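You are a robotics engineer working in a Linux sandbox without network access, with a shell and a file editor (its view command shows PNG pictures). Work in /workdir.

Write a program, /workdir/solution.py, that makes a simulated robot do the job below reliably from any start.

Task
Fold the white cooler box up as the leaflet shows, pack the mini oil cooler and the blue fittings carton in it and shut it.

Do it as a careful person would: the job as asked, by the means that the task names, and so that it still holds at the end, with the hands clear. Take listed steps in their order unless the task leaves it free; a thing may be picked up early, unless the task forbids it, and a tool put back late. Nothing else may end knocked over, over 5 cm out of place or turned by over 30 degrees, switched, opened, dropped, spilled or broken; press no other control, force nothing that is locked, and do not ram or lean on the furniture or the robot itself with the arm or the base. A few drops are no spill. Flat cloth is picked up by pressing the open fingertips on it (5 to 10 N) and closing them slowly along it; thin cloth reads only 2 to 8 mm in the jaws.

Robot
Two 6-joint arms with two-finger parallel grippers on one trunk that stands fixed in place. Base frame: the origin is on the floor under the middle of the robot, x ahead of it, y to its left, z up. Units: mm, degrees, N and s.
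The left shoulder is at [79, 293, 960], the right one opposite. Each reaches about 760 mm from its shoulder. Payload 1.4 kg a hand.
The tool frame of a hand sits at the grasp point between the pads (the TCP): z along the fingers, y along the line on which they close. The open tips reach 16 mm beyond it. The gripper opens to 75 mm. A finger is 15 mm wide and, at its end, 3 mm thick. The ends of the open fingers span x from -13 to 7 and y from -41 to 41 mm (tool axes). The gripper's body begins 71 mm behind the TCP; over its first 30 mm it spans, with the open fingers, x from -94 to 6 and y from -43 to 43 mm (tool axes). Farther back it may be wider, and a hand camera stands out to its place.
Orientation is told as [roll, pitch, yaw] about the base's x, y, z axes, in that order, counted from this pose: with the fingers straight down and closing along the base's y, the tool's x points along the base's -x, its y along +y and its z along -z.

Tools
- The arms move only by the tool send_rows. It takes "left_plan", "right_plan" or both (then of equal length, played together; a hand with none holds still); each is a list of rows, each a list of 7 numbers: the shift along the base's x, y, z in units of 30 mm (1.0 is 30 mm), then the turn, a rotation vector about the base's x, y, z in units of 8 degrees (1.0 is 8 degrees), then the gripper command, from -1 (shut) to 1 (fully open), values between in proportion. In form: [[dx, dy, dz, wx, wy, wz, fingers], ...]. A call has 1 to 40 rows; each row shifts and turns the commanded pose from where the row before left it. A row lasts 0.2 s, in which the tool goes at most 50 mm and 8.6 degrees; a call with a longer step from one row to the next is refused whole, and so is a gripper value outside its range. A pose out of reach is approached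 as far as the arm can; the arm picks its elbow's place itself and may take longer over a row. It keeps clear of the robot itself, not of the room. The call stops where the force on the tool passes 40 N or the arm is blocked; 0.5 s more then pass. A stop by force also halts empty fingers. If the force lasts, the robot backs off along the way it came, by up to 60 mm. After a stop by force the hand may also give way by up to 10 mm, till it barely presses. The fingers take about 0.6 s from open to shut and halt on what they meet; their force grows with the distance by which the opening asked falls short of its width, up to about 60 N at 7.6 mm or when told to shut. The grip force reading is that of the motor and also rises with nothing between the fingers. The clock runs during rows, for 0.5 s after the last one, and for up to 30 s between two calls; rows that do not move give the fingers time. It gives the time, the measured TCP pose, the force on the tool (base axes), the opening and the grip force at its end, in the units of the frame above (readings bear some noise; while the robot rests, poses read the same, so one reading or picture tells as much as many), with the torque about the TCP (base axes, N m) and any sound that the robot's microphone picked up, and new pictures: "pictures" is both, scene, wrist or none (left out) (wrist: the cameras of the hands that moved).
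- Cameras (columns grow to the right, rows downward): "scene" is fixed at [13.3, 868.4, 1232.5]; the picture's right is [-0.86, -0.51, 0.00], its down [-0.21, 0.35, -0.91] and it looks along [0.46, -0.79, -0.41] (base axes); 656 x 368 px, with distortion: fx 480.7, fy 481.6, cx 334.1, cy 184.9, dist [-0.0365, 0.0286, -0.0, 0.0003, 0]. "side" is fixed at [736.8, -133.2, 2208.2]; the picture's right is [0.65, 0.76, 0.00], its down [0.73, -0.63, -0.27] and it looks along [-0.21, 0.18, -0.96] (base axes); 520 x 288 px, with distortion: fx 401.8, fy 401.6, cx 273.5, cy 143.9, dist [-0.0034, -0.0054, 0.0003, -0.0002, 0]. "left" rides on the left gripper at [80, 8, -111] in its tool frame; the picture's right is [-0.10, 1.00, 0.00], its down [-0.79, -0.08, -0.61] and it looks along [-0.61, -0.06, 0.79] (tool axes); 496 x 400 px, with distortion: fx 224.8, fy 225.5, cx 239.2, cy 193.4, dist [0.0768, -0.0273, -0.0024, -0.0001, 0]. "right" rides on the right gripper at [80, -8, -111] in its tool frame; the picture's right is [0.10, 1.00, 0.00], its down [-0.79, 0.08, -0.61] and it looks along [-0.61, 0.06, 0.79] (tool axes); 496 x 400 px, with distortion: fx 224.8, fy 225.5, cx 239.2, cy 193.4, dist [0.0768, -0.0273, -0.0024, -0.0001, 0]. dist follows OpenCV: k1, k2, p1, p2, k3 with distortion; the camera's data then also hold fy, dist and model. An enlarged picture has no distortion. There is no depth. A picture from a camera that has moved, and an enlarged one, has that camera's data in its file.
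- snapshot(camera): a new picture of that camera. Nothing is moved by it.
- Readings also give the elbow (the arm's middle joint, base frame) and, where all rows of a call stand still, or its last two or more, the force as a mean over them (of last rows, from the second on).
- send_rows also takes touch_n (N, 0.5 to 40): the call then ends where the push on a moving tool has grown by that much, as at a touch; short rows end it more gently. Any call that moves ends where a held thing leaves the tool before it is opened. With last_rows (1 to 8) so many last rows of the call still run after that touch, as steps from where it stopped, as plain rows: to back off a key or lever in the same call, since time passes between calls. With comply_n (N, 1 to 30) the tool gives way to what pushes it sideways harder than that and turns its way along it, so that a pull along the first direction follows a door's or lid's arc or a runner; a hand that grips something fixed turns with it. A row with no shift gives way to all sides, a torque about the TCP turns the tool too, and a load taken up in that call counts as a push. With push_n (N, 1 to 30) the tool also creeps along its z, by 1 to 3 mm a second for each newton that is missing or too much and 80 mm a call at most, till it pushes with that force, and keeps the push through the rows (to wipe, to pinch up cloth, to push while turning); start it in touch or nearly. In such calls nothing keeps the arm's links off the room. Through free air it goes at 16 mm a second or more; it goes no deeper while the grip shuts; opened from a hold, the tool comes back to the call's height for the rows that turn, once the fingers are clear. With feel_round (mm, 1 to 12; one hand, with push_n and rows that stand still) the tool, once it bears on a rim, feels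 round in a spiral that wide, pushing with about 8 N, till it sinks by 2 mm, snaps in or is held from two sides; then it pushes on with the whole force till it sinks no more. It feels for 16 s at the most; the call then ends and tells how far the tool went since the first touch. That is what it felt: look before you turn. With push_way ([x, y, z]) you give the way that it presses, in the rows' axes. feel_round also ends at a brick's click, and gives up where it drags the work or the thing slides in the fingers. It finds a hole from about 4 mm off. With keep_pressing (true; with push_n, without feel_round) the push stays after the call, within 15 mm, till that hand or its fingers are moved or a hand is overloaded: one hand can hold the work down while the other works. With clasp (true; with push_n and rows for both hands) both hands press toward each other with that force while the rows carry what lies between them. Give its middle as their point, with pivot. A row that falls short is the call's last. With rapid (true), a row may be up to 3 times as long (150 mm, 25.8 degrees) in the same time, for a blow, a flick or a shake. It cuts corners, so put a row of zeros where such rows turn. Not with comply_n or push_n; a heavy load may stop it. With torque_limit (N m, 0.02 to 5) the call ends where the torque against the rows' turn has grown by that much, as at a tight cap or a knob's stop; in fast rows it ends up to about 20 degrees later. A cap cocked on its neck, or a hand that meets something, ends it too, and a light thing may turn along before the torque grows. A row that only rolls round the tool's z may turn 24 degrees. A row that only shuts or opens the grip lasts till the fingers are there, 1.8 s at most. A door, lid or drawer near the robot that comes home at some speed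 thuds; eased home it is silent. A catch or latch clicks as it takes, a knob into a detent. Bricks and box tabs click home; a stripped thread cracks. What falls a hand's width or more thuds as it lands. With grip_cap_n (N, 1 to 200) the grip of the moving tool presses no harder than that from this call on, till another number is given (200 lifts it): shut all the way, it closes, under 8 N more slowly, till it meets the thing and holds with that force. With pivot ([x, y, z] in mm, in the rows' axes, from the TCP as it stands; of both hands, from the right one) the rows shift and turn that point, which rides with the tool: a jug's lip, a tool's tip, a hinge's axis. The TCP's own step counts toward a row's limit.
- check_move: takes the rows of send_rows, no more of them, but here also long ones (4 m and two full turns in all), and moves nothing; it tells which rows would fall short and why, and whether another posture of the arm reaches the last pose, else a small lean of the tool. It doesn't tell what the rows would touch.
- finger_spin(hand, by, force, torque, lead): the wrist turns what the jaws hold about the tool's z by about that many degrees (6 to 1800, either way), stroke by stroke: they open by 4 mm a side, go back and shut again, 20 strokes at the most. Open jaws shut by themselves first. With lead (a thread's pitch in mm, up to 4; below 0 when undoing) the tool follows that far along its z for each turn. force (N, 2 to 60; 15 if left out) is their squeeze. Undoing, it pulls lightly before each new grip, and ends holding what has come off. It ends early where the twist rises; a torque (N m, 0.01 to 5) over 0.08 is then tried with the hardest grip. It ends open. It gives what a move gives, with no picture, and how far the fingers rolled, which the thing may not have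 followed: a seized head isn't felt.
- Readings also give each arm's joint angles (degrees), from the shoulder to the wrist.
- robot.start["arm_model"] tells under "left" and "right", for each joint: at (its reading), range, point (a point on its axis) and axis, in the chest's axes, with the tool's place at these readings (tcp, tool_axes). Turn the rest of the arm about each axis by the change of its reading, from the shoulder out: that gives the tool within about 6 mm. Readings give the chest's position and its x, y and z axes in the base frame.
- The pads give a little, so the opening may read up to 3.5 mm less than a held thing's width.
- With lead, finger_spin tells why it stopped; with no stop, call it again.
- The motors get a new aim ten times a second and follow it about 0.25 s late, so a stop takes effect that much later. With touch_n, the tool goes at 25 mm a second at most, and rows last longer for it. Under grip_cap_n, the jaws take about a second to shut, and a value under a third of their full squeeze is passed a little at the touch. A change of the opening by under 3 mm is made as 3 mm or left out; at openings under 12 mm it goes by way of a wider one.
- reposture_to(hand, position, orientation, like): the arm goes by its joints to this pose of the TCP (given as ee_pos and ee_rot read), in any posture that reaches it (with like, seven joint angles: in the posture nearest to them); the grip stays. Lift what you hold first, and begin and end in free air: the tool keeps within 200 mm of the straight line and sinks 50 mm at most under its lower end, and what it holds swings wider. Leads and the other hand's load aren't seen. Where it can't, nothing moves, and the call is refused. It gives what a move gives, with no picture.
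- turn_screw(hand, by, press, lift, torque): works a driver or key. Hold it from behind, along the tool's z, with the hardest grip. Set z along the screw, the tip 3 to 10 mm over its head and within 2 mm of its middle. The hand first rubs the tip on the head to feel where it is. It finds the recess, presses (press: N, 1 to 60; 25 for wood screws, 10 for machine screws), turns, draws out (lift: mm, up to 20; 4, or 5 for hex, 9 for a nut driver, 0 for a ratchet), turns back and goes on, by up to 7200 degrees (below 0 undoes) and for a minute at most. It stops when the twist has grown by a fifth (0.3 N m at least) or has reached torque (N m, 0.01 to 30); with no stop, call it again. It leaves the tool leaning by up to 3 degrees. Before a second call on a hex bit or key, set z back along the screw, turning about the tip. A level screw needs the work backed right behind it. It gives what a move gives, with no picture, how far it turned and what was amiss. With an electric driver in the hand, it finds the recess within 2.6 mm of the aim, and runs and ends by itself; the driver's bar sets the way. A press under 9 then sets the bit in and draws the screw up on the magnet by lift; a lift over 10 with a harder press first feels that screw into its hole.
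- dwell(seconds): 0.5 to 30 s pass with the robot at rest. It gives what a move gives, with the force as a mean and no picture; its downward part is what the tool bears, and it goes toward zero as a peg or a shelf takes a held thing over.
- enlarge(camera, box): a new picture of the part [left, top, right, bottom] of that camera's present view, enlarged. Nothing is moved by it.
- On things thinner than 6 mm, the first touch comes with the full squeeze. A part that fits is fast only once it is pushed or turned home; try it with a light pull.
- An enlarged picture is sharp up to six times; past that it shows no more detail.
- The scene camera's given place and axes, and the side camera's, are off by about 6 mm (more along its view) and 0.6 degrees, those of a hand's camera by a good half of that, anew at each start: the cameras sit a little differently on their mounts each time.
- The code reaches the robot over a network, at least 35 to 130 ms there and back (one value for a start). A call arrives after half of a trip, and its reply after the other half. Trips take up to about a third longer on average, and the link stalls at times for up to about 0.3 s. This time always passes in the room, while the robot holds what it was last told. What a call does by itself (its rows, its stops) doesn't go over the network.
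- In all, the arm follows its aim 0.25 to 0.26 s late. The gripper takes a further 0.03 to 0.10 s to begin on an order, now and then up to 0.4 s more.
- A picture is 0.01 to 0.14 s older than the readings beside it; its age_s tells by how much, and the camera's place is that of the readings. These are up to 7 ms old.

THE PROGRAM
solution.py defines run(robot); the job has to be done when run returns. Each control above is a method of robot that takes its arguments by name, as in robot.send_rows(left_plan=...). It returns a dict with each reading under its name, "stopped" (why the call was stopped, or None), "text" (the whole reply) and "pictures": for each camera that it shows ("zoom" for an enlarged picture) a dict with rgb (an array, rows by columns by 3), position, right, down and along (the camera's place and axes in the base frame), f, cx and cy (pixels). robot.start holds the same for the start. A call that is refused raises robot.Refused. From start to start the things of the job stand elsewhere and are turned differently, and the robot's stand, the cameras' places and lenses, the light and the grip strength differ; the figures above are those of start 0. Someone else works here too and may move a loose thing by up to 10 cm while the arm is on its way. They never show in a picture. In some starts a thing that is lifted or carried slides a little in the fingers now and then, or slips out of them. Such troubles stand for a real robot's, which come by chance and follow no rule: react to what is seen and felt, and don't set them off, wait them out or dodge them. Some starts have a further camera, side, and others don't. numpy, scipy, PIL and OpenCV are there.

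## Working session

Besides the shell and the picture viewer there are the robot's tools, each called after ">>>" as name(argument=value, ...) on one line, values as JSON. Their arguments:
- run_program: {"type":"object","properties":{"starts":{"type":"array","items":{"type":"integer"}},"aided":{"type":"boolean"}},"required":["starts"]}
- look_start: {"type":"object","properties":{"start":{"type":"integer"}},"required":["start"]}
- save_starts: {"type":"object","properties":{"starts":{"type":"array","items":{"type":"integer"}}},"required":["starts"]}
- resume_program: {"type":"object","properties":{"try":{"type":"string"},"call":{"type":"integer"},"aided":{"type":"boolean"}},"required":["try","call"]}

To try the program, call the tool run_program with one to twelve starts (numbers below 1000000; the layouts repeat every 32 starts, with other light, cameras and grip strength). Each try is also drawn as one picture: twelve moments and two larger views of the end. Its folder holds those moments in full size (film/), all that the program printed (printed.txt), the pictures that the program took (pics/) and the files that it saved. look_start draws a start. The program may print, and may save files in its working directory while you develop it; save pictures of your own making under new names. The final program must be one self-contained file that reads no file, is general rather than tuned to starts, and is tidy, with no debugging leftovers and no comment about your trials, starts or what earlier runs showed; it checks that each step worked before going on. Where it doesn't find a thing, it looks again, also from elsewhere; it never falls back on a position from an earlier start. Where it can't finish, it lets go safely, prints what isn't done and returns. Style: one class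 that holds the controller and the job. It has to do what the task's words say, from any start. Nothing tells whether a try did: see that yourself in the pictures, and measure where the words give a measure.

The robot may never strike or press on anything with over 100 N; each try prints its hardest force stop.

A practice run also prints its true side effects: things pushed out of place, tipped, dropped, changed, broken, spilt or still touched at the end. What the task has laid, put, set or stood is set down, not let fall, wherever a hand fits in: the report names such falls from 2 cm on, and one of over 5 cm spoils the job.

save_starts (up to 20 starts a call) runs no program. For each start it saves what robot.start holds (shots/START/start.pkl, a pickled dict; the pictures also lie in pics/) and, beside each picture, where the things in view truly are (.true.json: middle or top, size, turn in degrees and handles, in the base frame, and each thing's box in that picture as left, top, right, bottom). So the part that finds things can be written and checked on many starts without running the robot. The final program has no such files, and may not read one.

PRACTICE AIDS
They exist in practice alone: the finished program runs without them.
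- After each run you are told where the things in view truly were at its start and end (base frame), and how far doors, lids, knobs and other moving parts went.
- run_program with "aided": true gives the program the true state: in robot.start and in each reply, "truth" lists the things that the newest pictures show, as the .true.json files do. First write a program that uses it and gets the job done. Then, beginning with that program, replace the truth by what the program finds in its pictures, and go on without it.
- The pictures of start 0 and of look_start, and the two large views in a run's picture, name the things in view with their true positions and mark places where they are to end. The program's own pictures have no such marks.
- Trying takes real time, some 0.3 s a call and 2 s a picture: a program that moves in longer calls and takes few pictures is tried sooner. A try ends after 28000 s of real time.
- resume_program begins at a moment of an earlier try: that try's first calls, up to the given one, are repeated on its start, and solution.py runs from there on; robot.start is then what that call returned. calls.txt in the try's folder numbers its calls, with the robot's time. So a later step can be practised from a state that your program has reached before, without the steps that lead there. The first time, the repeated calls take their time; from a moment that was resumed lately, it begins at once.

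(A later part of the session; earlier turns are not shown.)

```bash
cd /workdir && wc -l src/*.py dev/*.py | tail -40 && cat src/a_geo.py src/b_const.py src/c_head.py
```

```text
    11 dev/blk.py
     2 dev/build.py
  1047 dev/built.py
   184 dev/ctl.py
    41 dev/dry.py
    73 dev/dry2.py
   129 dev/dv.py
    23 dev/e1.py
    29 dev/e2.py
    14 dev/e3.py
    25 dev/e4.py
    15 dev/e5.py
     3 dev/e6.py
    34 dev/e7.py
     7 dev/ed.py
   175 dev/fold.py
   150 dev/geo.py
   474 dev/job.py
    11 dev/lay.py
    14 dev/lg.py
    33 dev/map.py
    15 dev/map2.py
    18 dev/map3.py
    40 dev/map4.py
    25 dev/map5.py
    14 dev/mont.py
    25 dev/ortho.py
    20 dev/t1.py
    19 dev/t2.py
    33 dev/t3.py
    35 dev/t3b.py
    18 dev/t4.py
    17 dev/t5.py
    18 dev/t6.py
    35 dev/t7.py
    14 dev/t8.py
    27 dev/v1.py
    15 dev/v2.py
    31 dev/vw.py
  4030 total
"""Folds the flat blank into a box as its leaflet shows, packs the cooler and the carton, and shuts the lid.

Lengths are in mm, angles in degrees and forces in N. A pose is a 4 x 4 matrix. The box's own frame lies
in the middle of its base, with x towards its right side and y towards its lid.
"""
import itertools
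from collections import ChainMap,Counter
from contextlib import suppress
from functools import lru_cache,partial
from operator import itemgetter
from types import SimpleNamespace

import cv2
import numpy as np
from scipy.spatial.transform import Rotation

# ---- Geometry

UP=np.array([0,0,1.])
ZERO=np.zeros(3)
def unit(v):
    v=np.asarray(v,float); return v/np.sqrt(v@v)
def norm(v): return np.linalg.norm(v,axis=-1)
def cross(a,b): return np.array([a[1]*b[2]-a[2]*b[1],a[2]*b[0]-a[0]*b[2],a[0]*b[1]-a[1]*b[0]])
def cos_sin(angle): return np.cos(np.radians(angle)),np.sin(np.radians(angle))
def tan(angle): return np.tan(np.radians(angle))
def ramp(value,low,high): return np.clip((value-low)/(high-low),0,1)
def rot(vector): return cv2.Rodrigues(np.radians(np.asarray(vector,float)))[0]
def rotvec(R): return np.degrees(Rotation.from_matrix(R).as_rotvec())
def TF(R,p):
    T=np.eye(4); T[:3,:3]=R; T[:3,3]=p; return T
def shift(p): return TF(np.eye(3),p)
def inv(T): return TF(T[:3,:3].T,-T[:3,:3].T@T[:3,3])
def at(T,points): return np.asarray(points,float)@T[:3,:3].T+T[:3,3]
def about(point,vector):
    R=rot(vector); return TF(R,point-R@point)
def twist(x): return TF(rot(x[3:]),x[:3])
def untwist(T): return np.r_[T[:3,3],rotvec(T[:3,:3])]
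def apart(A,B):
    """The distance and the angle between two poses."""
    return norm(A[:3,3]-B[:3,3]),norm(rotvec(A[:3,:3]@B[:3,:3].T))
def blend(A,B,t): return TF(rot(rotvec(B[:3,:3]@A[:3,:3].T)*t)@A[:3,:3],A[:3,3]*(1-t)+B[:3,3]*t)
def axes(z,x):
    z=unit(z); x=unit(x-z*(z@x)); return np.array([x,cross(z,x),z]).T
def distances(A,B): return np.sqrt(np.maximum((A*A).sum(1)[:,None]+(B*B).sum(1)-2*A@B.T,0))

# ---- The robot

HANDS=('left','right')
OTHER={'left':'right','right':'left'}
SIDE={'left':1,'right':-1}
SHOULDER={h:np.array([60,SIDE[h]*300,960.]) for h in HANDS}
JOINT_AXIS=np.array([[0,0,1],[0,1,0],[0,1,0],[0,1,0],[0,0,-1],[1,0,0.]])
JOINT_POINT=np.array([[0,0,0],[20,0,0],[20,0,264],[265,0,324],[339,0,324],[339,0,324.]])
JOINT_ZERO=np.array([0,0,90,0,90,0.])
JOINT_SIGN={'left':np.array([-1,1,1,1,-1,-1.]),'right':np.ones(6)}
JOINT_LOW=np.array([-148,-88,2,-88,2,-118.])
JOINT_HIGH=np.array([173,118,175,88,178,118.])
STIFFNESS=np.array([80,80,80,10,10,10.])  # N m per radian
FRICTION=np.array([.25,.85,.55,.55,.5,.4])  # degrees by which a joint trails its command
LINK_MASS=np.array([0,1.4,1.,.45,.4,.6])
LINK_MIDDLE=np.array([[0,0,0],[20,0,130],[140,0,324],[320,0,340],[370,0,324],[410,0,324.]])
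SCREW=np.array([np.block([[np.cross(np.eye(3),a),np.cross(p,a)[:,None]],[np.zeros(4)]]) for a,p in zip(JOINT_AXIS,JOINT_POINT)])
TOOL=TF([[0,0,1],[0,1,0],[-1,0,0]],(505.3,0,280))
DOWN=np.diag([-1.,1,-1])
TIP=np.array([0,0,16.])
# Spheres (x, y, z, radius) round a finger, the hand and the links.
FINGER=np.array([(0,2,5,9),(-10,5,-18,16),(-22,10,-45,23)])
PALM=np.array([(x,y*side,z,27) for x,y,z in((-15,22,-85),(-70,22,-85),(-44,40,-105)) for side in(1,-1)]+[(-44,0,-135,38),(82,0,-113,24),(35,0,-118,14)])
ARM=np.array([(339,0,324,43),(339,0,380,40),(300,0,385,40),(265,0,324,50),(210,0,324,46),(150,0,324,41),(90,0,320,41.)])
ARM_LINK=[4,3,3,3,2,2,2]
def links(hand,q):
    a=np.radians((q-JOINT_ZERO)*JOINT_SIGN[hand])[:,None,None]; L=np.eye(4)+np.sin(a)*SCREW+(1-np.cos(a))*(SCREW@SCREW); L[0,:3,3]+=SHOULDER[hand]
    for j in range(1,6): L[j]=L[j-1]@L[j]
    return L
def on_links(L,points): return np.einsum('jab,jb->ja',L[:,:3,:3],points)+L[:,:3,3]
def joint_axes(hand,L): return np.einsum('jab,jb->aj',L[:,:3,:3],JOINT_AXIS)*JOINT_SIGN[hand]
def fk(hand,q): return links(hand,q)[5]@TOOL
def ik(hand,T):
    """The joint angles for a tool pose, or None if it is too far away."""
    R=T[:3,:3]; wrist=T[:3,3]-166.3*R[:,2]-44*R[:,0]-SHOULDER[hand]; swing=np.arctan2(wrist[1],wrist[0])
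    M=rot(-UP*np.degrees(swing))@R@TOOL[:3,:3].T; yaw=np.arcsin(np.clip(-M[1,0],-1,1)); pitch=(np.arctan2(-M[2,0],M[0,0])+np.pi/2)%(2*np.pi)-np.pi/2
    M=(rot([0,np.degrees(pitch),0])@rot(-UP*np.degrees(yaw))).T@M
    out,up=np.hypot(*wrist[:2])-20-74*np.cos(pitch),wrist[2]+74*np.sin(pitch); upper,fore=264,np.hypot(245,60)
    cosine=(out**2+up**2-upper**2-fore**2)/(2*upper*fore)
    if abs(cosine)>1: return None
    bend=np.arccos(cosine); shoulder=np.arctan2(out,up)-np.arctan2(fore*np.sin(bend),upper+fore*cosine); elbow=bend-np.arctan2(245,60)
    return np.degrees([swing,shoulder,elbow,pitch-shoulder-elbow,yaw,np.arctan2(M[2,1],M[1,1])])*JOINT_SIGN[hand]+JOINT_ZERO
def weight_torques(hand,q):
    L=links(hand,q); a=joint_axes(hand,L); outer=lambda v:np.cumsum(v[::-1],0)[::-1]
    lever=outer(on_links(L,LINK_MIDDLE)*LINK_MASS[:,None])-on_links(L,JOINT_POINT)*outer(LINK_MASS)[:,None]
    return -9.81e-3*(lever[:,1]*a[0]-lever[:,0]*a[1])
def jacobian(hand,q,point):
    L=links(hand,q); a=joint_axes(hand,L)
    return np.vstack([cross(a,(at(L[5]@TOOL,point)-on_links(L,JOINT_POINT)).T)/1000,a])
def strain(hand,q,point,force,moment=ZERO):
    """How far the soft joints' command has to lie beyond them to exert a force."""
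    return np.degrees(jacobian(hand,q,point).T@np.r_[force,moment]/STIFFNESS)
def slack(q): return min((q-JOINT_LOW).min(),(JOINT_HIGH-q).min(),q[2]-18)
def spheres(hand,q,width):
    L=links(hand,q); finger=FINGER+(0,width/2,0,0); S=np.vstack([finger,finger*(1,-1,1,1),PALM]); S[:,:3]=at(L[5]@TOOL,S[:,:3])
    return np.vstack([S,np.c_[on_links(L[ARM_LINK],ARM[:,:3]),ARM[:,3]]])
def gap(A,B): return (distances(A[:,:3],B[:,:3])-A[:,None,3]-B[:,3]).min()
def off_platform(S): return (np.hypot(np.maximum(S[:,0]-160,0),np.maximum(S[:,2]-845,0))-S[:,3]).min()
@lru_cache
def skin(width):
    """Points on the hand's outline, in the tool frame."""
    finger=np.vstack([np.linspace(a,b,7) for a,b in(((6.5,3,16),(6.5,21,-50)),((-5,3,16),(-75,10,-55)),((0,3,16),(-35,18,-55)))])+(0,width/2,0)
    body=[(x,y,z) for x in(6,-27,-60,-94) for y,z in((15,-71),(45,-71),(67,-95))]
    half=np.vstack([finger,body,[(104,8,-115),(82,20,-95),(-44,50,-160),(6,0,-160),(-94,0,-160)]]); return np.vstack([half,half*(1,-1,1)])
def clearance(T,width,points):
    """About how far the nearest of these points is from the hand."""
    x,y,z=at(inv(T),points).T; y=abs(y); depth=16-z; thick=3+.16*depth+.2*np.clip(depth-25,0,40)
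    finger=np.max([-depth,depth-87,x-6.5,(-5-depth-x)*.7,width/2-y,y-width/2-thick],0); body=np.max([z+71,-200-z,x-6.5,-94-x,y-np.clip(-26-z,45,67)],0)
    camera=np.sqrt((x-np.clip(x,0,82))**2+y**2+(z+113)**2)-np.where(x>55,24,12)
    return min(finger.min(),body.min(),camera.min())
def tool_pose(reading,hand): return TF(Rotation.from_euler('xyz',reading[hand+'_ee_rot'],degrees=True).as_matrix()@DOWN,reading[hand+'_ee_pos'])
def pose(point,R,contact=TIP):
    """The tool pose with these axes that has its contact point at a given place."""
    return TF(R,np.asarray(point,float)-R@contact)
def corner(R,way):
    """The point of the shut fingertips that lies foremost along a direction."""
    corners=np.array([(x,y,15.5) for x in(5.5,-4) for y in(2.5,-2.5)]); lead=corners@R.T@way; weight=np.exp((lead-lead.max())/.7)
    return weight@corners/weight.sum()
def leading(R,way,depth):
    """The tip, set forward to where the shut fingers meet an edge that they push along a direction, so far up."""
    corners=np.array([(x,y*(3+.16*d),-d) for d in(0,depth) for x in(6.5,-5-d) for y in(1,-1)]); way=R.T@way
    return TIP+way*(corners@way).max()
def leaning(hand,point,lean,roll=0,swing=0):
    """Tool axes for work at a point, with the fingers leaning away from the shoulder."""
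    out=rot(UP*swing)@unit((point-SHOULDER[hand])*(1,1,0)); cos,sin=cos_sin(lean)
    return axes(out*sin-UP*cos,-out)@rot(UP*roll)
def raised(hand,T,height):
    """A pose above another, leaning as much more as the arm needs to get there."""
    tip=at(T,TIP)+UP*height; axis=unit(cross(tip-SHOULDER[hand],UP))
    for lean in range(0,60,3):
        goal=pose(tip,rot(axis*lean)@T[:3,:3]); q=ik(hand,goal)
        if q is not None and q[2]>34 and q[3]>-84: return goal
    return shift(UP*height)@T
PARK={h:pose((370,SIDE[h]*320,900),DOWN) for h in HANDS}
LOOKOUTS=[{h:pose((x,SIDE[h]*y,z),axes((tan(ahead),-SIDE[h]*tan(inward),-1),(-1,0,0))@rot(UP*SIDE[h]*roll)) for h in HANDS}
          for x,y,z,ahead,inward,roll in((315,170,980,0,4,0),(330,170,980,0,-4,-70),(400,200,1030,15,6,-12),(380,290,970,4,6,50))]
class Key:
    """A wanted tool pose with an opening, and the force and moment that its contact point is to exert."""
    def __init__(s,T,force=ZERO,width=0,contact=TIP,rows=1,moment=ZERO,shut=False):
        s.T,s.width,s.rows,s.shut=T,width,rows,shut; s.force,s.contact,s.moment=np.array([force,contact,moment],float)
    def but(s,**changes): return Key(**{**vars(s),'rows':1,**changes})
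    def slack(s,**changes): return s.but(force=ZERO,moment=ZERO,**changes)
    def towards(s,goal,t):
        mixed={n:getattr(s,n)*(1-t)+getattr(goal,n)*t for n in('force','width','contact','moment')}
        return Key(blend(s.T,goal.T,t),shut=goal.shut,**mixed)
def pressing(point,R,force=ZERO,**more):
    """A key that has the lowest corner of the shut fingertips at a point."""
    contact=corner(R,-UP); return Key(pose(point,R,contact),force,0,contact,**more)
def touch_down(key): return [key.slack(T=shift(UP*14)@key.T),key.but(force=-1.5*UP,rows=4),key.but(rows=3)]
def bearable(hand,key,press):
    """The downward force, up to the one wanted, that the soft joints give within their travel."""
    q=ik(hand,key.T)
    if q is None: return 0
    give=apart(fk(hand,q+strain(hand,q,key.contact,-20*UP)),key.T)[0]/20
    return min(press,112/give,13000/norm((key.T[:3,3]-SHOULDER[hand])[:2]))
def variants(make,*arguments,**choices):
    """All ways of calling make, as (cost, call). Each choice maps its values to what they cost."""
    found=[]
    for combination in itertools.product(*(choice.items() for choice in choices.values())):
        values,costs=zip(*combination); found.append((sum(costs),partial(make,*arguments,**dict(zip(choices,values)))))
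    return found
def spread(cost,*values):
    """A choice between zero and these values both ways, at a cost for each unit."""
    return {0:0,**{value*sign:value*cost for value in values for sign in(1,-1)}}
EITHER={1:0,-1:0}
def label(hand,make): return str((hand,make.func.__name__,make.args,make.keywords))
class Trouble(Exception):
    """A step did not go as planned and is to be tried again."""
class Slipped(Trouble):
    """What the fingers held has left them."""
class NoRoom(Trouble):
    """No posture has room for a step."""
class Unfinished(Exception):
    """The job can't go on."""

# ---- The blank and the goods

TABLE=740.
# Panel: (parent, a point on the crease, the way out across it). RS is the right side, RF and RB its front and
# back ears, RW the lid's right wing (L: left), FW the front wall, WT the wall top, IW the inner wall, BW the
# back wall and TK the tuck flap.
HINGE={'RS':(None,(91.5,0),(1,0)),'LS':(None,(-91.5,0),(-1,0)),
 'RF':('RS',(115,-68.2),(0,-1)),'RB':('RS',(115,68.2),(0,1)),'LF':('LS',(-115,-68.2),(0,-1)),'LB':('LS',(-115,68.2),(0,1)),
 'FW':(None,(0,-71.6),(0,-1)),'WT':('FW',(0,-116.7),(0,-1)),'IW':('WT',(0,-123.5),(0,-1)),
 'BW':(None,(0,71.5),(0,1)),'LID':('BW',(0,116.5),(0,1)),'RW':('LID',(87.1,195),(1,0)),'LW':('LID',(-87.1,195),(-1,0)),'TK':('LID',(0,249.7),(0,1))}
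PANELS=[None,*HINGE]
def mirror(outline): return [(-x,y) for x,y in outline[::-1]]
def whole(half): return half+mirror(half)
SHAPE={None:whole([(91.5,-71.6),(91.5,71.5)]),'RS':[(91.5,-68.2),(136.5,-68.2),(136.5,68.2),(91.5,68.2)],
 'RF':[(95,-127),(124.4,-127),(134.4,-107),(134.4,-68.2),(95,-68.2)],'RB':[(95,68.2),(134.4,68.2),(134.4,101),(124.3,120.4),(95,120.4)],
 'FW':whole([(92.9,-116.7),(92.9,-71.6)]),'WT':whole([(88.4,-123.5),(88.4,-116.7)]),'IW':whole([(85.4,-166.6),(88.3,-123.5)]),
 'BW':whole([(92.9,71.5),(92.9,116.5)]),'LID':whole([(87.1,116.5),(87.1,249.7)]),'TK':whole([(81.5,249.7),(70,286)]),
 'RW':[(87.1,123.3),(94.4,124.7),(100.2,128.3),(109,137.3),(116.3,148.7),(123.8,163.5),(123.8,228.2),(87.1,243)]}
SHAPE.update({'L'+part:mirror(SHAPE['R'+part]) for part in'SFBW'})
TAB=[(35.3,-169.6),(65.5,-169.6),(68,-166.6),(33,-166.6)]
SLOT=[(31.7,-68),(69,-68),(69,-62.7),(31.7,-62.7)]
# Convex pieces as (panel, outline, whether its faces are white).
PIECES=[(n,SHAPE[n],True) for n in PANELS]+[('IW',TAB,True),('IW',mirror(TAB),True),(None,SLOT,False),(None,mirror(SLOT),False)]
MIDDLE=shift((0,55,0))
# Card springs back, so each flap is bent this far. The tuck flap is to stay sprung, which holds the lid shut.
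OVERBEND={'RS':145,'LS':145,'RW':160,'LW':160,'TK':98}
# The folds that stay once the tabs are home, those of the shut lid, and those to which each springs if it is let go too soon.
LOCKED={'FW':90,'WT':80,'IW':99,'RS':89,'LS':89,'RF':90,'LF':90}
UNROLLED=[{'FW':50,'WT':38,'IW':inner} for inner in(10,25,40,55,70)]
SHUT={'BW':88,'LID':93,'TK':86}
SPRUNG=[{'BW':48,'LID':lid,'TK':54} for lid in(20,30,40)]
SPAN={'RS':48,'LS':48,'RW':20,'LW':20,'TK':30,'WT':22}
# Places (x, y, yaw) of the box at which the arms reach what each part of the job needs.
FOR_SIDE={'RS':[(375,40,-52),(375,110,-48),(385,220,-105),(350,0,-60)],'LS':[(360,135,-85),(375,215,-80),(370,80,-100),(428,0,-46)]}
FOR_FRONT=[(360,20,5),(355,45,2)]
FOR_WINGS=[(530,0,50),(535,25,53),(528,70,54),(535,110,58)]
FOR_LID=[(410,10,10),(410,50,10)]
COOLER,CARTON='mini oil cooler','blue fittings carton'
SIZE={COOLER:(140,48,26),CARTON:(80,34,26)}
BERTH={COOLER:shift((0,25,1.5)),CARTON:shift((-25,-28,1.5))}
def lying(x,y,yaw,z=TABLE+1.5): return TF(rot(UP*yaw),(x,y,z))
def between(box,goal,t): return blend(box@MIDDLE,goal@MIDDLE,t)@inv(MIDDLE)
def planar(T): return np.array([T[0,3],T[1,3],np.degrees(np.arctan2(T[1,0],T[0,0]))])
def chain(name): return [] if name is None else chain(HINGE[name][0])+[name]
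def crease(name):
    """A point on a crease, the way out across it and its axis, in the flat blank."""
    _,point,out=HINGE[name]; out=np.r_[out,0.]; return np.r_[point,0.],out,cross(out,UP)
def flap_length(name):
    """How far a flap reaches from its crease; the wall top counts as one flap with the inner wall."""
    point,out,_=crease(name); return max((np.array(SHAPE['IW' if name=='WT' else name])-point[:2])@out[:2])
def panel(name,folds):
    """Where a panel of the flat blank goes when the creases are bent by these angles."""
    if name is None: return np.eye(4)
    point,_,axis=crease(name); return panel(HINGE[name][0],folds)@about(point,axis*folds.get(name,0))
def borders(outline):
    """Start, end and outward normal of each of an outline's edges."""
    corners=np.pad(np.array(outline,float),((0,0),(0,1)))
    return [(a,b,unit(cross(b-a,UP))) for a,b in zip(corners,np.roll(corners,-1,0))]
def rim(outline,step): return np.vstack([np.linspace(a,b,int(norm(b-a)/step)+1,endpoint=False) for a,b,_ in borders(outline)])
def rectangle(length,width): return whole([(length/2,-width/2),(length/2,width/2)])
RIM={n:rim(SHAPE[n],9) for n in PANELS}
def cloud(folds,names=PANELS): return np.vstack([at(panel(n,folds),RIM[n]) for n in names])
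def is_crease(name,a,b):
    joined=[crease(n) for n in HINGE if name in(n,HINGE[n][0])]
    return any(abs((a-point)@out)+abs((b-point)@out)<.5 for point,out,_ in joined)
def slabs():
    """The planes that bound each piece, and whether they show white."""
    planes=np.tile([0,0,1.,-99],(len(PIECES),10,1)); white=np.zeros(planes.shape[:2],bool)
    for i,(name,outline,card) in enumerate(PIECES):
        half=1.5 if card else 1.6; faces=[((0,0,1,-half),card),((0,0,-1,-half),card)]
        faces+=[((*out,-out@a),card and is_crease(name,a,b)) for a,b,out in borders(outline)]
        planes[i,:len(faces)],white[i,:len(faces)]=zip(*faces)
    return planes,white
def edges():
    """Points along the cut edges and the creases' outsides: their places, outward normals and panels."""
    found=[]
    for name,outline,_ in PIECES:
        for a,b,out in borders(outline):
            step,faces=(8,[-1.5]) if is_crease(name,a,b) else(5,[1.5,-1.5]); count=int((norm(b-a)-1)/step)
            found+=[(a+(b-a)*(i+.5)/count+UP*z,out,PANELS.index(name)) for i in range(count) for z in faces]
    return map(np.array,zip(*found))
PLANES,PLANE_WHITE=slabs()
EDGE,EDGE_OUT,EDGE_PANEL=edges()
PIECE_PANEL=[PANELS.index(name) for name,_,_ in PIECES]
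MOVES=np.array([[hinge in chain(name) for hinge in HINGE] for name in PANELS])
def cast(frames,eye,rays):
    """How far rays go before they meet the box, and whether they meet white card there."""
    local=np.linalg.inv(frames)[PIECE_PANEL]; planes=(PLANES@local).astype('f4')
    height=planes@np.r_[eye,1].astype('f4'); slope=planes[...,:3]@rays.T.astype('f4'); reach=-height[...,None]/np.where(slope==0,1e-9,slope)
    enter=np.where(slope<0,reach,0); near=enter.max(1); near[near>np.where(slope<0,np.inf,reach).min(1)]=np.inf
    piece,ray=near.argmin(0),np.arange(len(rays)); depth=near[piece,ray]
    return depth,PLANE_WHITE[piece,enter[piece,:,ray].argmax(1)]&np.isfinite(depth)

# ---- Pictures

def camera_pose(camera): return TF(np.c_[camera['right'],camera['down'],camera['along']],camera['position'])
def project(camera,points):
    z=np.maximum(points[...,2],1); x,y=points[...,0]/z,points[...,1]/z
    if 'dist' in camera:
        k1,k2,p1,p2,k3=map(float,camera['dist']); r2=np.minimum(x*x+y*y,2.6); scale=1+r2*(k1+r2*(k2+r2*k3))
        x,y=x*scale+2*p1*x*y+p2*(r2+2*x*x),y*scale+p1*(r2+2*y*y)+2*p2*x*y
    return np.stack([camera['cx']+camera['f']*x,camera['cy']+camera.get('fy',camera['f'])*y],-1)
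def gradient(camera,points):
    """How the pixels of points in the camera's frame move with them."""
    return np.stack([project(camera,points+step)-project(camera,points-step) for step in np.eye(3)*.5],-1)
def sample(image,pixels):
    flat=pixels.reshape(-1,2).astype('f4'); padded=np.pad(flat,((0,1024-len(flat)%1024),(0,0))).reshape(-1,1024,2)
    return cv2.remap(image,padded,None,cv2.INTER_LINEAR).ravel()[:len(flat)].reshape(pixels.shape[:-1])
def fill(image,pixels,value=1): cv2.fillConvexPoly(image,cv2.convexHull(np.clip(pixels,-9999,9999).round().astype('i4')),value)
def grown(mask,radius): return cv2.dilate(mask.astype('u1'),cv2.getStructuringElement(cv2.MORPH_ELLIPSE,(2*radius+1,)*2))>0
def hand_mask(camera,tool,width):
    """The pixels that a hand covers in its own camera, given the tool's pose in that camera."""
    mask=np.zeros(camera['rgb'].shape[:2],'u1'); knuckle=[(6.5,0,-10),(6.5,7,-10),(-30,0,-10),(-30,5,-10)]
    for side,part in itertools.product((1,-1),([(6.5,0,16),(-5,0,16),(6.5,3,16),(-5,3,16)],[(6.5,0,-62),(6.5,23,-62),(6.5,23,-48),(-94,0,-62),(-94,10,-62)])):
        fill(mask,project(camera,at(tool,(np.array(knuckle+part)+(0,width/2,0))*(1,side,1))))
    fill(mask,project(camera,at(tool,list(itertools.product((6,-94),(-60,60),(-60,-100))))))
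    return mask
def colours(rgb,card):
    """How much each pixel looks like card, wood and so on, given the colour that card has in this camera."""
    rgb=cv2.GaussianBlur((rgb/card).astype('f4'),(0,0),.7)
    r,g,b=np.moveaxis(rgb+.03,2,0); warm,red=np.log(r/b),np.log(r/g); least=rgb.min(2); white=np.maximum(least-.8*(rgb.max(2)-least),0)
    return {'white':white,'card':ramp(white,.22,.42),'wood':ramp(warm,.25,.4)*ramp(red,.08,.16)*ramp(red,.8,.6)*ramp(red/np.maximum(warm,.1),.25,.33),
            'blue':ramp(-warm,.45,.85),'red':ramp(red,.65,1.),'dark':ramp(rgb.max(2),.36,.18)*ramp(abs(warm),.6,.35),'grey':ramp(abs(warm),.42,.22)}
def find_edges(image,pixels,normals,reach):
    """The best step from light to dark along each normal: its offset, and its contrast from 0 to 1."""
    steps=np.arange(-reach-2.5,reach+2.51,.5); values=sample(image,pixels[:,None]+normals[:,None]*steps[:,None])
    contrast=(values[:,:-8]-values[:,8:])/np.maximum(values[:,:-8],.25); fall=values[:,2:-6]-values[:,6:-2]; steps=steps[4:-4]
    peak=(fall[:,1:-1]>=fall[:,:-2])&(fall[:,1:-1]>fall[:,2:]); merit=peak*np.minimum(contrast[:,1:-1],.6)*np.exp(-(steps[1:-1]/(reach+1))**2)
    i,k=np.arange(len(pixels)),merit.argmax(1)+1; a,b,c=fall[i,k-1],fall[i,k],fall[i,k+1]
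    return steps[k]+.5*np.clip(.5*(a-c)/np.minimum(a-2*b+c,-1e-6),-1,1),contrast[i,k]*peak[i,k-1]

# ---- What is estimated from the pictures

# Each arm has joint offsets, sag under its own weight, a tilt of its shoulder and an error in its camera's mount.
# SHAKE is the part of a camera's error that changes from picture to picture.
CAMERA={'left':slice(0,24),'right':slice(24,48),'scene':slice(48,54)}
SHAKE,BOX,FOLDS=slice(54,60),slice(60,63),slice(63,77)
FOLD={name:FOLDS.start+i for i,name in enumerate(HINGE)}
ARM_DOUBT=[1,1.5,1.5,2.5,1.5,1.5]+[.01,.15,.25,.5,.8,.01]+[3,3,3,.5,.5,.3]+[3,3,3,.3,.3,.3]
DOUBT=np.r_[ARM_DOUBT,ARM_DOUBT,[5]*3,[.5]*3,[.3]*3,[.08]*3,[300,300,180],[.2]*len(HINGE)]
BALL=np.array([unit(v) for v in itertools.product((-1,0,1),repeat=3) if any(v)])
def reckon(hand,q,error):
    """Where a tool truly is when its joints read q."""
    return shoulder_tilt(hand,error)@fk(hand,q+error[:6]+error[6:12]*weight_torques(hand,q))
def shoulder_tilt(hand,error): return shift(SHOULDER[hand])@twist(error[12:18])@shift(-SHOULDER[hand])
def around(centre,radius,step):
    """A grid of places round a pose."""
    offsets=np.arange(-radius,radius+.1,step); return centre[:3,3]+[(x,y,0) for x in offsets for y in offsets]
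def hunt(view,probes,rate,places,guess,turn,step):
    """Tries a thing's probe points at these places, turned both ways from a guess; gives the best rating and pose."""
    best=(-np.inf,guess); seen=at(inv(view.eye),places).astype('f4')[:,None]; count=int(np.ceil(np.radians(turn)*norm(probes[:,:2]).max()/step))
    for angle in np.linspace(-turn,turn,2*count+1):
        R=guess[:3,:3]@rot(UP*angle); rating=rate(view,project(view.camera,seen+(probes@R.T@view.eye[:3,:3]).astype('f4')))
        if rating.max()>best[0]: best=(rating.max(),TF(R,places[rating.argmax()]))
    return best
def vote(view,colour,pixels):
    """From -0.5 to 0.5 by how much the pixels have that colour; 0 where they are hidden."""
    return sample(view.votes[colour],pixels)
def on_top(xs,ys,z=26): return [(x,y,z) for x in xs for y in ys]
def rate_cooler(view,pixels):
    """Dark fins in a grey frame, between red caps."""
    fins,frame,caps=np.split(pixels,[15,33],1); mean=lambda colour,part:vote(view,colour,part).mean(1)
    return mean('dark',fins)-mean('dark',frame)+.4*mean('grey',frame)+.2*mean('red',caps)-.1
def rate_carton(view,pixels):
    """Blue inside its outline and none beside it."""
    inside,high,low=np.split(vote(view,'blue',pixels),3,1); return inside.mean(1)-np.minimum(high,low).mean(1)
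def ring(length,width,z): return on_top((-27,-9,9,27),(-width,width),z)+on_top((-length,length),(-9,0,9),z)
LOOKS={COOLER:('dark',rate_cooler,np.array(on_top((-41,-20,0,20,41),(-13.5,0,13.5))+on_top((-25,25),(-21,-6.7,6.7,21))+on_top((-48,48),(-13.5,-4,0,4,13.5))+on_top((-66,66),(0,),17))),
       CARTON:('blue',rate_carton,np.array(ring(38,15,26)+ring(42,19,26)+ring(42,19,0)))}
CELL=5
CHART=np.stack(np.meshgrid(np.arange(140,860.,CELL),np.arange(-480,640.,CELL),[TABLE],indexing='ij'),-1)[:,:,0]
def footprint(*parts):
    """The cells of the chart that the hulls of these sets of points cover."""
    mask=np.zeros(CHART.shape[:2],'u1')
    for points in parts: fill(mask,((points-CHART[0,0])/CELL)[:,1::-1])
    return mask>0
def box_footprint(box,folds): return footprint(*(at(box,cloud(folds,[n])) for n in PANELS))
def outline_of(name,T):
    """Points round and along the top of one of the goods."""
    length,width,height=SIZE[name]; return at(T,np.vstack([rim(rectangle(length,w),9) for w in(width,width/3)])+UP*height)
class Job:
    """The controller and the job."""
    def __init__(s,robot):
        s.robot=robot; s.last=dict(robot.start); s.clicks=0; s.tried=Counter()
        s.mounts={h:inv(tool_pose(s.last,h))@camera_pose(robot.start['pictures'][h]) for h in HANDS}
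        s.card={}; s.goods={}; s.missing=set(); s.outcomes=[]; s.furniture=np.zeros((0,3))
        state=np.zeros(len(DOUBT)); state[BOX]=(450,50,0); s.covariance=np.diag(DOUBT**2); s.believe(state)
        s.commanded,s.key,s.pins={},{},{}; s.lag={h:np.zeros(6) for h in HANDS}; s.trail=dict.fromkeys(HANDS,FRICTION); s.load=None; s.anchor(*HANDS)
    def call(s,name,**arguments):
        reply=getattr(s.robot,name)(**arguments); s.last.update(reply); s.clicks+=str(reply.get('heard')).count('click')
        return reply
    def width(s,hand): return s.last[hand+'_width']
    def on_box(s,*point): return at(s.box,point)
    def box_way(s,*vector): return s.box[:3,:3]@vector
```

```bash
cd /workdir && cat src/d_see.py
```

```text
    # ---- Seeing: one Kalman filter holds the arms' and cameras' errors, the box's pose and its folds

    def believe(s,state):
        box=lying(*state[BOX]); s.goods.update({name:box@inv(s.box)@T for name,T in s.goods.items() if s.packed(name)})
        s.state=state; s.box=box; s.folds=dict(zip(HINGE,state[FOLDS]))
    def doubt(s,entries,amount):
        entries=np.arange(len(DOUBT))[entries]; s.covariance[entries,entries]+=np.square(amount)
    def expect(s,box=None,spread=35,**folds):
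        """Notes what a step should have done to the box, leaving the pictures to tell."""
        state=s.state.copy(); s.doubt(BOX,(3,3,1.5)); s.doubt(FOLDS,2.*(state[FOLDS]>5)*(np.diag(s.covariance)[FOLDS]<4**2))
        if box is not None: state[BOX]=planar(box); s.doubt(BOX,(25,25,8))
        for name,angle in{**(LOCKED if s.is_locked() else{}),**folds}.items():
            i=FOLD[name]; state[i]=angle; s.covariance[i]=s.covariance[:,i]=0; s.doubt(i,spread if name in folds else 1)
        s.believe(state)
    def unsure(s): return [n for n in HINGE if s.covariance[FOLD[n],FOLD[n]]>15**2]
    def true_pose(s,hand): return reckon(hand,s.joints(hand),s.state[CAMERA[hand]])
    def joints(s,hand): return ik(hand,tool_pose(s.last,hand))
    def joints_for(s,hand,T):
        """What the joints have to read for the tool to truly be at T."""
        error=s.state[CAMERA[hand]]; q=ik(hand,inv(shoulder_tilt(hand,error))@T)
        return None if q is None else q-error[:6]-error[6:12]*weight_torques(hand,q-error[:6])
    def mount(s,hand,state): return s.mounts[hand]@twist(state[CAMERA[hand]][18:])
    def eye(s,view,state):
        error=state[CAMERA[view.name]]
        fixed=reckon(view.name,view.q,error)@s.mount(view.name,state) if view.name in HANDS else camera_pose(view.camera)@twist(error)
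        return fixed@twist(state[SHAKE])
    def picture(s,name):
        camera=s.call('snapshot',camera=name)['pictures'][name]; view=SimpleNamespace(name=name,camera=camera); hidden=np.zeros(camera['rgb'].shape[:2],'u1')
        if name in HANDS:
            view.q=ik(name,camera_pose(camera)@inv(s.mounts[name])); hidden=hand_mask(camera,inv(s.mount(name,s.state)),s.width(name))
        view.eye=s.eye(view,s.state)
        for hand in set(HANDS)-{name}:
            arm=spheres(hand,s.joints(hand),s.width(hand))
            for centre,radius in zip(at(inv(view.eye),arm[:,:3]),arm[:,3]):
                if centre[2]>radius: fill(hidden,project(camera,centre+radius*BALL))
        view.seen=~grown(hidden,5); view.seen[[0,-1]]=view.seen[:,[0,-1]]=False; pale=camera['rgb'].min(2)*view.seen
        layers=colours(camera['rgb'],s.card.get(name,camera['rgb'][pale>=np.percentile(pale,97)].mean(0)))
        view.white=layers.pop('white'); view.votes={n:(layer-.5)*view.seen for n,layer in layers.items()}
        return view
    def frames(s,view,state):
        """The panels' poses in a camera's frame."""
        base=inv(s.eye(view,state))@lying(*state[BOX]); folds=dict(zip(HINGE,state[FOLDS]))
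        return np.array([base@panel(n,folds) for n in PANELS])
    def features(s,view,state,panels):
        """The points of cut edges that should show white card on one side only, with normals away from it."""
        frames=s.frames(view,state); own=frames[EDGE_PANEL]; points=on_links(own,EDGE); pixels=project(view.camera,points)
        index=np.flatnonzero(panels[EDGE_PANEL]&(points[:,2]>40)&(sample(view.seen.astype('f4'),pixels)>.9))
        points,pixels=points[index],pixels[index]; slopes=gradient(view.camera,points)
        along=np.einsum('nab,nbc,nc->na',slopes,own[index,:3,:3],np.cross(UP,EDGE_OUT[index])); normals=along[:,::-1]*(1,-1)/(norm(along)[:,None]+1e-9)
        pixel=np.einsum('nab,nb->na',np.linalg.pinv(slopes),normals)
        depth,white=(a.reshape(4,-1) for a in cast(frames,ZERO,np.vstack([points+pixel*n for n in(-2,-.4,.4,2)])))
        way=((np.array([1,1,-1,-1])@white)/2).astype(int)
        keep=(way!=0)&(depth[1:3].min(0)>1-5/norm(points))&(norm(along)*points[:,2]>.3*view.camera['f']); normals=normals*way[:,None]
        return index[keep],points[keep],pixels[keep],normals[keep]
    def sensitivity(s,view,state,panels,points,normals):
        """How far the pixels of points on these panels move along their normals with each entry of the state."""
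        slopes=np.einsum('na,nab->nb',normals,gradient(view.camera,points)); J=np.zeros((len(points),len(DOUBT))); eye=s.eye(view,state); frames=s.frames(view,state)
        turning=lambda pivot,axis:np.radians(np.cross(points-pivot,slopes)@axis)
        J[:,SHAKE]=-np.c_[slopes,turning(ZERO,np.eye(3))]
        if not hasattr(view,'coupling'): view.coupling=np.array([untwist(inv(eye)@s.eye(view,state+step))*100 for step in np.eye(len(DOUBT))[CAMERA[view.name]]/100]).T
        J[:,CAMERA[view.name]]=J[:,SHAKE]@view.coupling
        J[:,BOX]=np.c_[slopes@eye[:2,:3].T,turning(frames[0,:3,3],eye[2,:3])]
        for i,name in enumerate(HINGE):
            point,_,axis=crease(name); J[:,FOLD[name]]=turning(at(frames[i+1],point),frames[i+1,:3,:3]@axis)*MOVES[panels,i]
        return J
    def solve(s,state,J,offsets,scale):
        """The state and covariance that best explain measured offsets, with little heed to stray ones."""
        new=state
        for _ in range(4):
            weighted=J.T/(1+((offsets-J@(new-state))/scale)**2); covariance=np.linalg.solve(np.eye(len(DOUBT))+s.covariance@weighted@J,s.covariance)
            new=s.state+covariance@weighted@(offsets+J@(state-s.state))
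        return new,(covariance+covariance.T)/2
    def accept(s,state,covariance):
        state[SHAKE]=covariance[SHAKE]=covariance[:,SHAKE]=0; s.covariance=covariance; s.doubt(SHAKE,DOUBT[SHAKE]); s.believe(state)
    def align(s,view,state,hidden,reaches):
        """Draws the model's edges onto the picture's; gives the result and the share of edges that were met."""
        panels=np.array([not set(chain(n))&set(hidden) for n in PANELS])
        for reach in reaches:
            index,points,pixels,normals=s.features(view,state,panels)
            if len(index)<20: return state,None,0
            offsets,contrast=find_edges(view.white,pixels,normals,reach); J=s.sensitivity(view,state,EDGE_PANEL[index],points,normals); found=contrast>.3
            state,covariance=s.solve(state,J[found],offsets[found],max(.7,reach/4))
        return state,covariance,np.mean(found&(abs(offsets)<1.5))
    def place_roughly(s,view,radius,turn):
        """A state in which the box lies where its outline best fits the picture."""
        frames=np.array([panel(n,s.folds) for n in PANELS]); inside,outside=(on_links(frames[EDGE_PANEL],EDGE+EDGE_OUT*d) for d in(-8,8))
        eye=at(inv(s.box),view.eye[:3,3]); pairs=np.flatnonzero(np.isinf(cast(frames,eye,outside-eye)[0])); pairs=pairs[::len(pairs)//45+1]
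        rate=lambda view,pixels:vote(view,'card',pixels)@np.repeat([1,-1],len(pairs))
        _,box=hunt(view,np.vstack([inside[pairs],outside[pairs]])-MIDDLE[:3,3],rate,around(s.box@MIDDLE,radius,14),s.box,turn,14)
        corners=np.repeat(rim(rectangle(200,200),999),2,0); wanted=project(view.camera,at(inv(view.eye)@box@inv(MIDDLE),corners)); normals=np.tile(np.eye(2),(4,1))
        state=s.state.copy(); state[BOX]=planar(box@inv(MIDDLE)); state[BOX][2]-=360*round((state[BOX][2]-s.state[BOX][2])/360)
        for _ in range(2):
            points=at(s.frames(view,state)[0],corners); offsets=((wanted-project(view.camera,points))*normals).sum(1)
            state,_=s.solve(state,s.sensitivity(view,state,np.zeros(8,int),points,normals)/4,offsets/4,99)
        return state
    def rating(s,view,state,name=None):
        """By how many the points of a flap's edges, or of all, that show in a picture outnumber those that don't."""
        _,_,pixels,normals=s.features(view,state,np.array([name is None or name in chain(n) for n in PANELS]))
        offsets,contrast=find_edges(view.white,pixels,normals,2) if len(pixels) else(0,0)
        return np.sum(ramp(contrast,.15,.45)*ramp(np.abs(offsets),2.5,1)-.5)
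    def scan(s,view,state,name):
        """A state with the angle of a fold at which its flap clearly fits the picture best, if there is one."""
        angles=np.arange(-2,116.,2); states=np.tile(state,(len(angles),1)); states[:,FOLD[name]]=angles
        ratings=np.array([s.rating(view,state,name) for state in states]); best=ratings.argmax()
        return states[best] if ratings[best]>max(1,ratings[abs(angles-angles[best])>13].max())+2 else None
    def decide(s,views,outcomes):
        """Expects that one of these sets of folds which best fits the pictures."""
        before=s.state,s.covariance; rated=[]
        for folds in outcomes:
            s.covariance=before[1].copy(); s.believe(before[0]); s.expect(spread=7,**folds)
            rated.append((sum(s.rating(view,s.align(view,s.state,s.unsure(),(14,10,7,4,2.5))[0]) for view in views),s.state,s.covariance))
        _,state,s.covariance=max(rated,key=itemgetter(0)); s.believe(state)
    def fit(s,view,radius=0,turn=0):
        """Updates the estimate from a picture if the box is found in it, searching so far round if need be."""
        hidden=s.unsure(); state,covariance,met=s.align(view,s.state,hidden,(12,7,4,2.5))
        if radius and met<.75:
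            searched=s.align(view,s.place_roughly(view,radius,turn),hidden,(12,7,4,2.5,2.5))
            if searched[2]>met: state,covariance,met=searched
        if met<.55: return False
        for name in s.unsure():
            scanned=s.scan(view,state,name)
            if scanned is not None: hidden.remove(name); state,covariance,_=s.align(view,scanned,hidden,(3,3,2.5))
        if covariance is None: return False
        view.eye=s.eye(view,state); s.accept(state,covariance)
        if view.name not in s.card:
            _,_,pixels,normals=s.features(view,state,np.ones(len(PANELS),bool)); s.card[view.name]=np.array([np.percentile(sample(c,pixels-4*normals),75) for c in cv2.split(view.camera['rgb'])])
        return True
    def fit_fingers(s,hand):
        """Finds out from the open fingertips' outlines how the hand's camera sits."""
        outline=np.array([(6.5,6.3,-6),(6.5,3,16),(6.5,0,16),(-5,0,16),(-20,0,.5)]); shifts=np.array(list(itertools.product(range(-70,71,2),repeat=2)))
        ends=[(a+(b-a)*t,b-a) for a,b,count in zip(outline,outline[1:],(12,4,8,8)) for t in np.linspace(.15,.85,count)]; J=[]; offsets=[]
        for side in(1,-1):
            tool=inv(s.mount(hand,s.state)); points,along=np.swapaxes(ends,0,1); points=at(tool,(points+(0,s.width(hand)/2,0))*(1,side,1))
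            x,y=project(s.robot.start['pictures'][hand],points[13]); camera=s.call('enlarge',camera=hand,box=[x-50,y-28,x+50,y+52])['pictures']['zoom']
            image=cv2.GaussianBlur(camera['rgb'][...,0].astype('f4'),(0,0),1.2); image/=np.percentile(image,80); pixels=project(camera,points); slopes=gradient(camera,points)
            along=np.einsum('nab,nb->na',slopes,along*(1,side,1)@tool[:3,:3].T); normals=side*along[:,::-1]*(1,-1)/norm(along)[:,None]
            outer,inner=(sample(image,pixels-normals*d+shifts[:,None]) for d in(4,-4)); best=shifts[np.clip((outer-inner)/(outer+.1),-.3,.3).sum(1).argmax()]
            found,contrast=find_edges(image,pixels+best,normals,5); clear=contrast>.2
            if clear.mean()<.7 or clear[12:16].sum()<2: return False
            slopes=np.einsum('na,nab->nb',normals,slopes); rows=np.zeros((len(points),len(DOUBT))); rows[:,CAMERA[hand]][:,18:]=-np.c_[slopes,np.radians(np.cross(points,slopes))]
            J.append(rows[clear]); offsets.append((found+normals@best)[clear])
        J,offsets=np.vstack(J)/3,np.concatenate(offsets)/3; state,_=s.solve(s.state,J,offsets,99); offsets-=J@(state-s.state)
        if np.median(abs(offsets))>1: return False
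        s.accept(*s.solve(state,J,offsets,1)); return True
    def spot(s,name,views,radius):
        """Finds one of the goods within a radius of where it was; says whether it did."""
        colour,rate,probes=LOOKS[name]; was=s.goods.get(name,lying(480,0,0,TABLE)); best=(.5,None)
        for view in views:
            places=around(was,radius,4); tops=project(view.camera,at(inv(view.eye),places+UP*26)); places=places[sample(grown(view.votes[colour]>0,3).astype('f4'),tops)>0]
            if len(places):
                _,guess=hunt(view,probes,rate,places,was,90 if radius>30 else 20,4); best=max(best,hunt(view,probes,rate,around(guess,5,1),guess,5,1),key=lambda found:found[0])
        if best[1] is not None: s.goods[name]=best[1]
        return best[1] is not None
    def chart(s,views):
        """Maps the table's near and right edges and whatever else stands on it."""
        seen=lambda colour:np.array([vote(view,colour,project(view.camera,at(inv(view.eye),CHART))) for view in views])
        free=(seen('wood').max(0)>0)|grown(box_footprint(s.box,s.folds)|footprint(*(outline_of(*thing) for thing in s.goods.items())),3)
        free=grown(~grown(~grown(free,1),4),3); free=~grown(~grown(free,4),4); labels=cv2.connectedComponents(free.astype('u1'))[1]; free=labels==np.bincount(labels[free]).argmax()
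        s.edges=np.array([CHART[(free.sum(1)>25).argmax(),0,0],CHART[0,(free.sum(0)>25).argmax(),1]])
        s.blocked=~free&(CHART[...,:2]>s.edges+15).all(2); s.blocked=grown(~grown(~s.blocked,3),3); low=CHART[s.blocked&grown(free,2)][::3]
        leaflet=grown(~grown(~(s.blocked&(seen('card').max(0)>0)),3),3); foot=[CHART[column.argmax(),j] for j,column in enumerate(leaflet.T) if column.any() and j%3==0]
        s.furniture=np.vstack([low+UP*15,low+UP*42,*(np.reshape(foot,(-1,3))+(.45*z,0,z) for z in range(60,200,25))])
```

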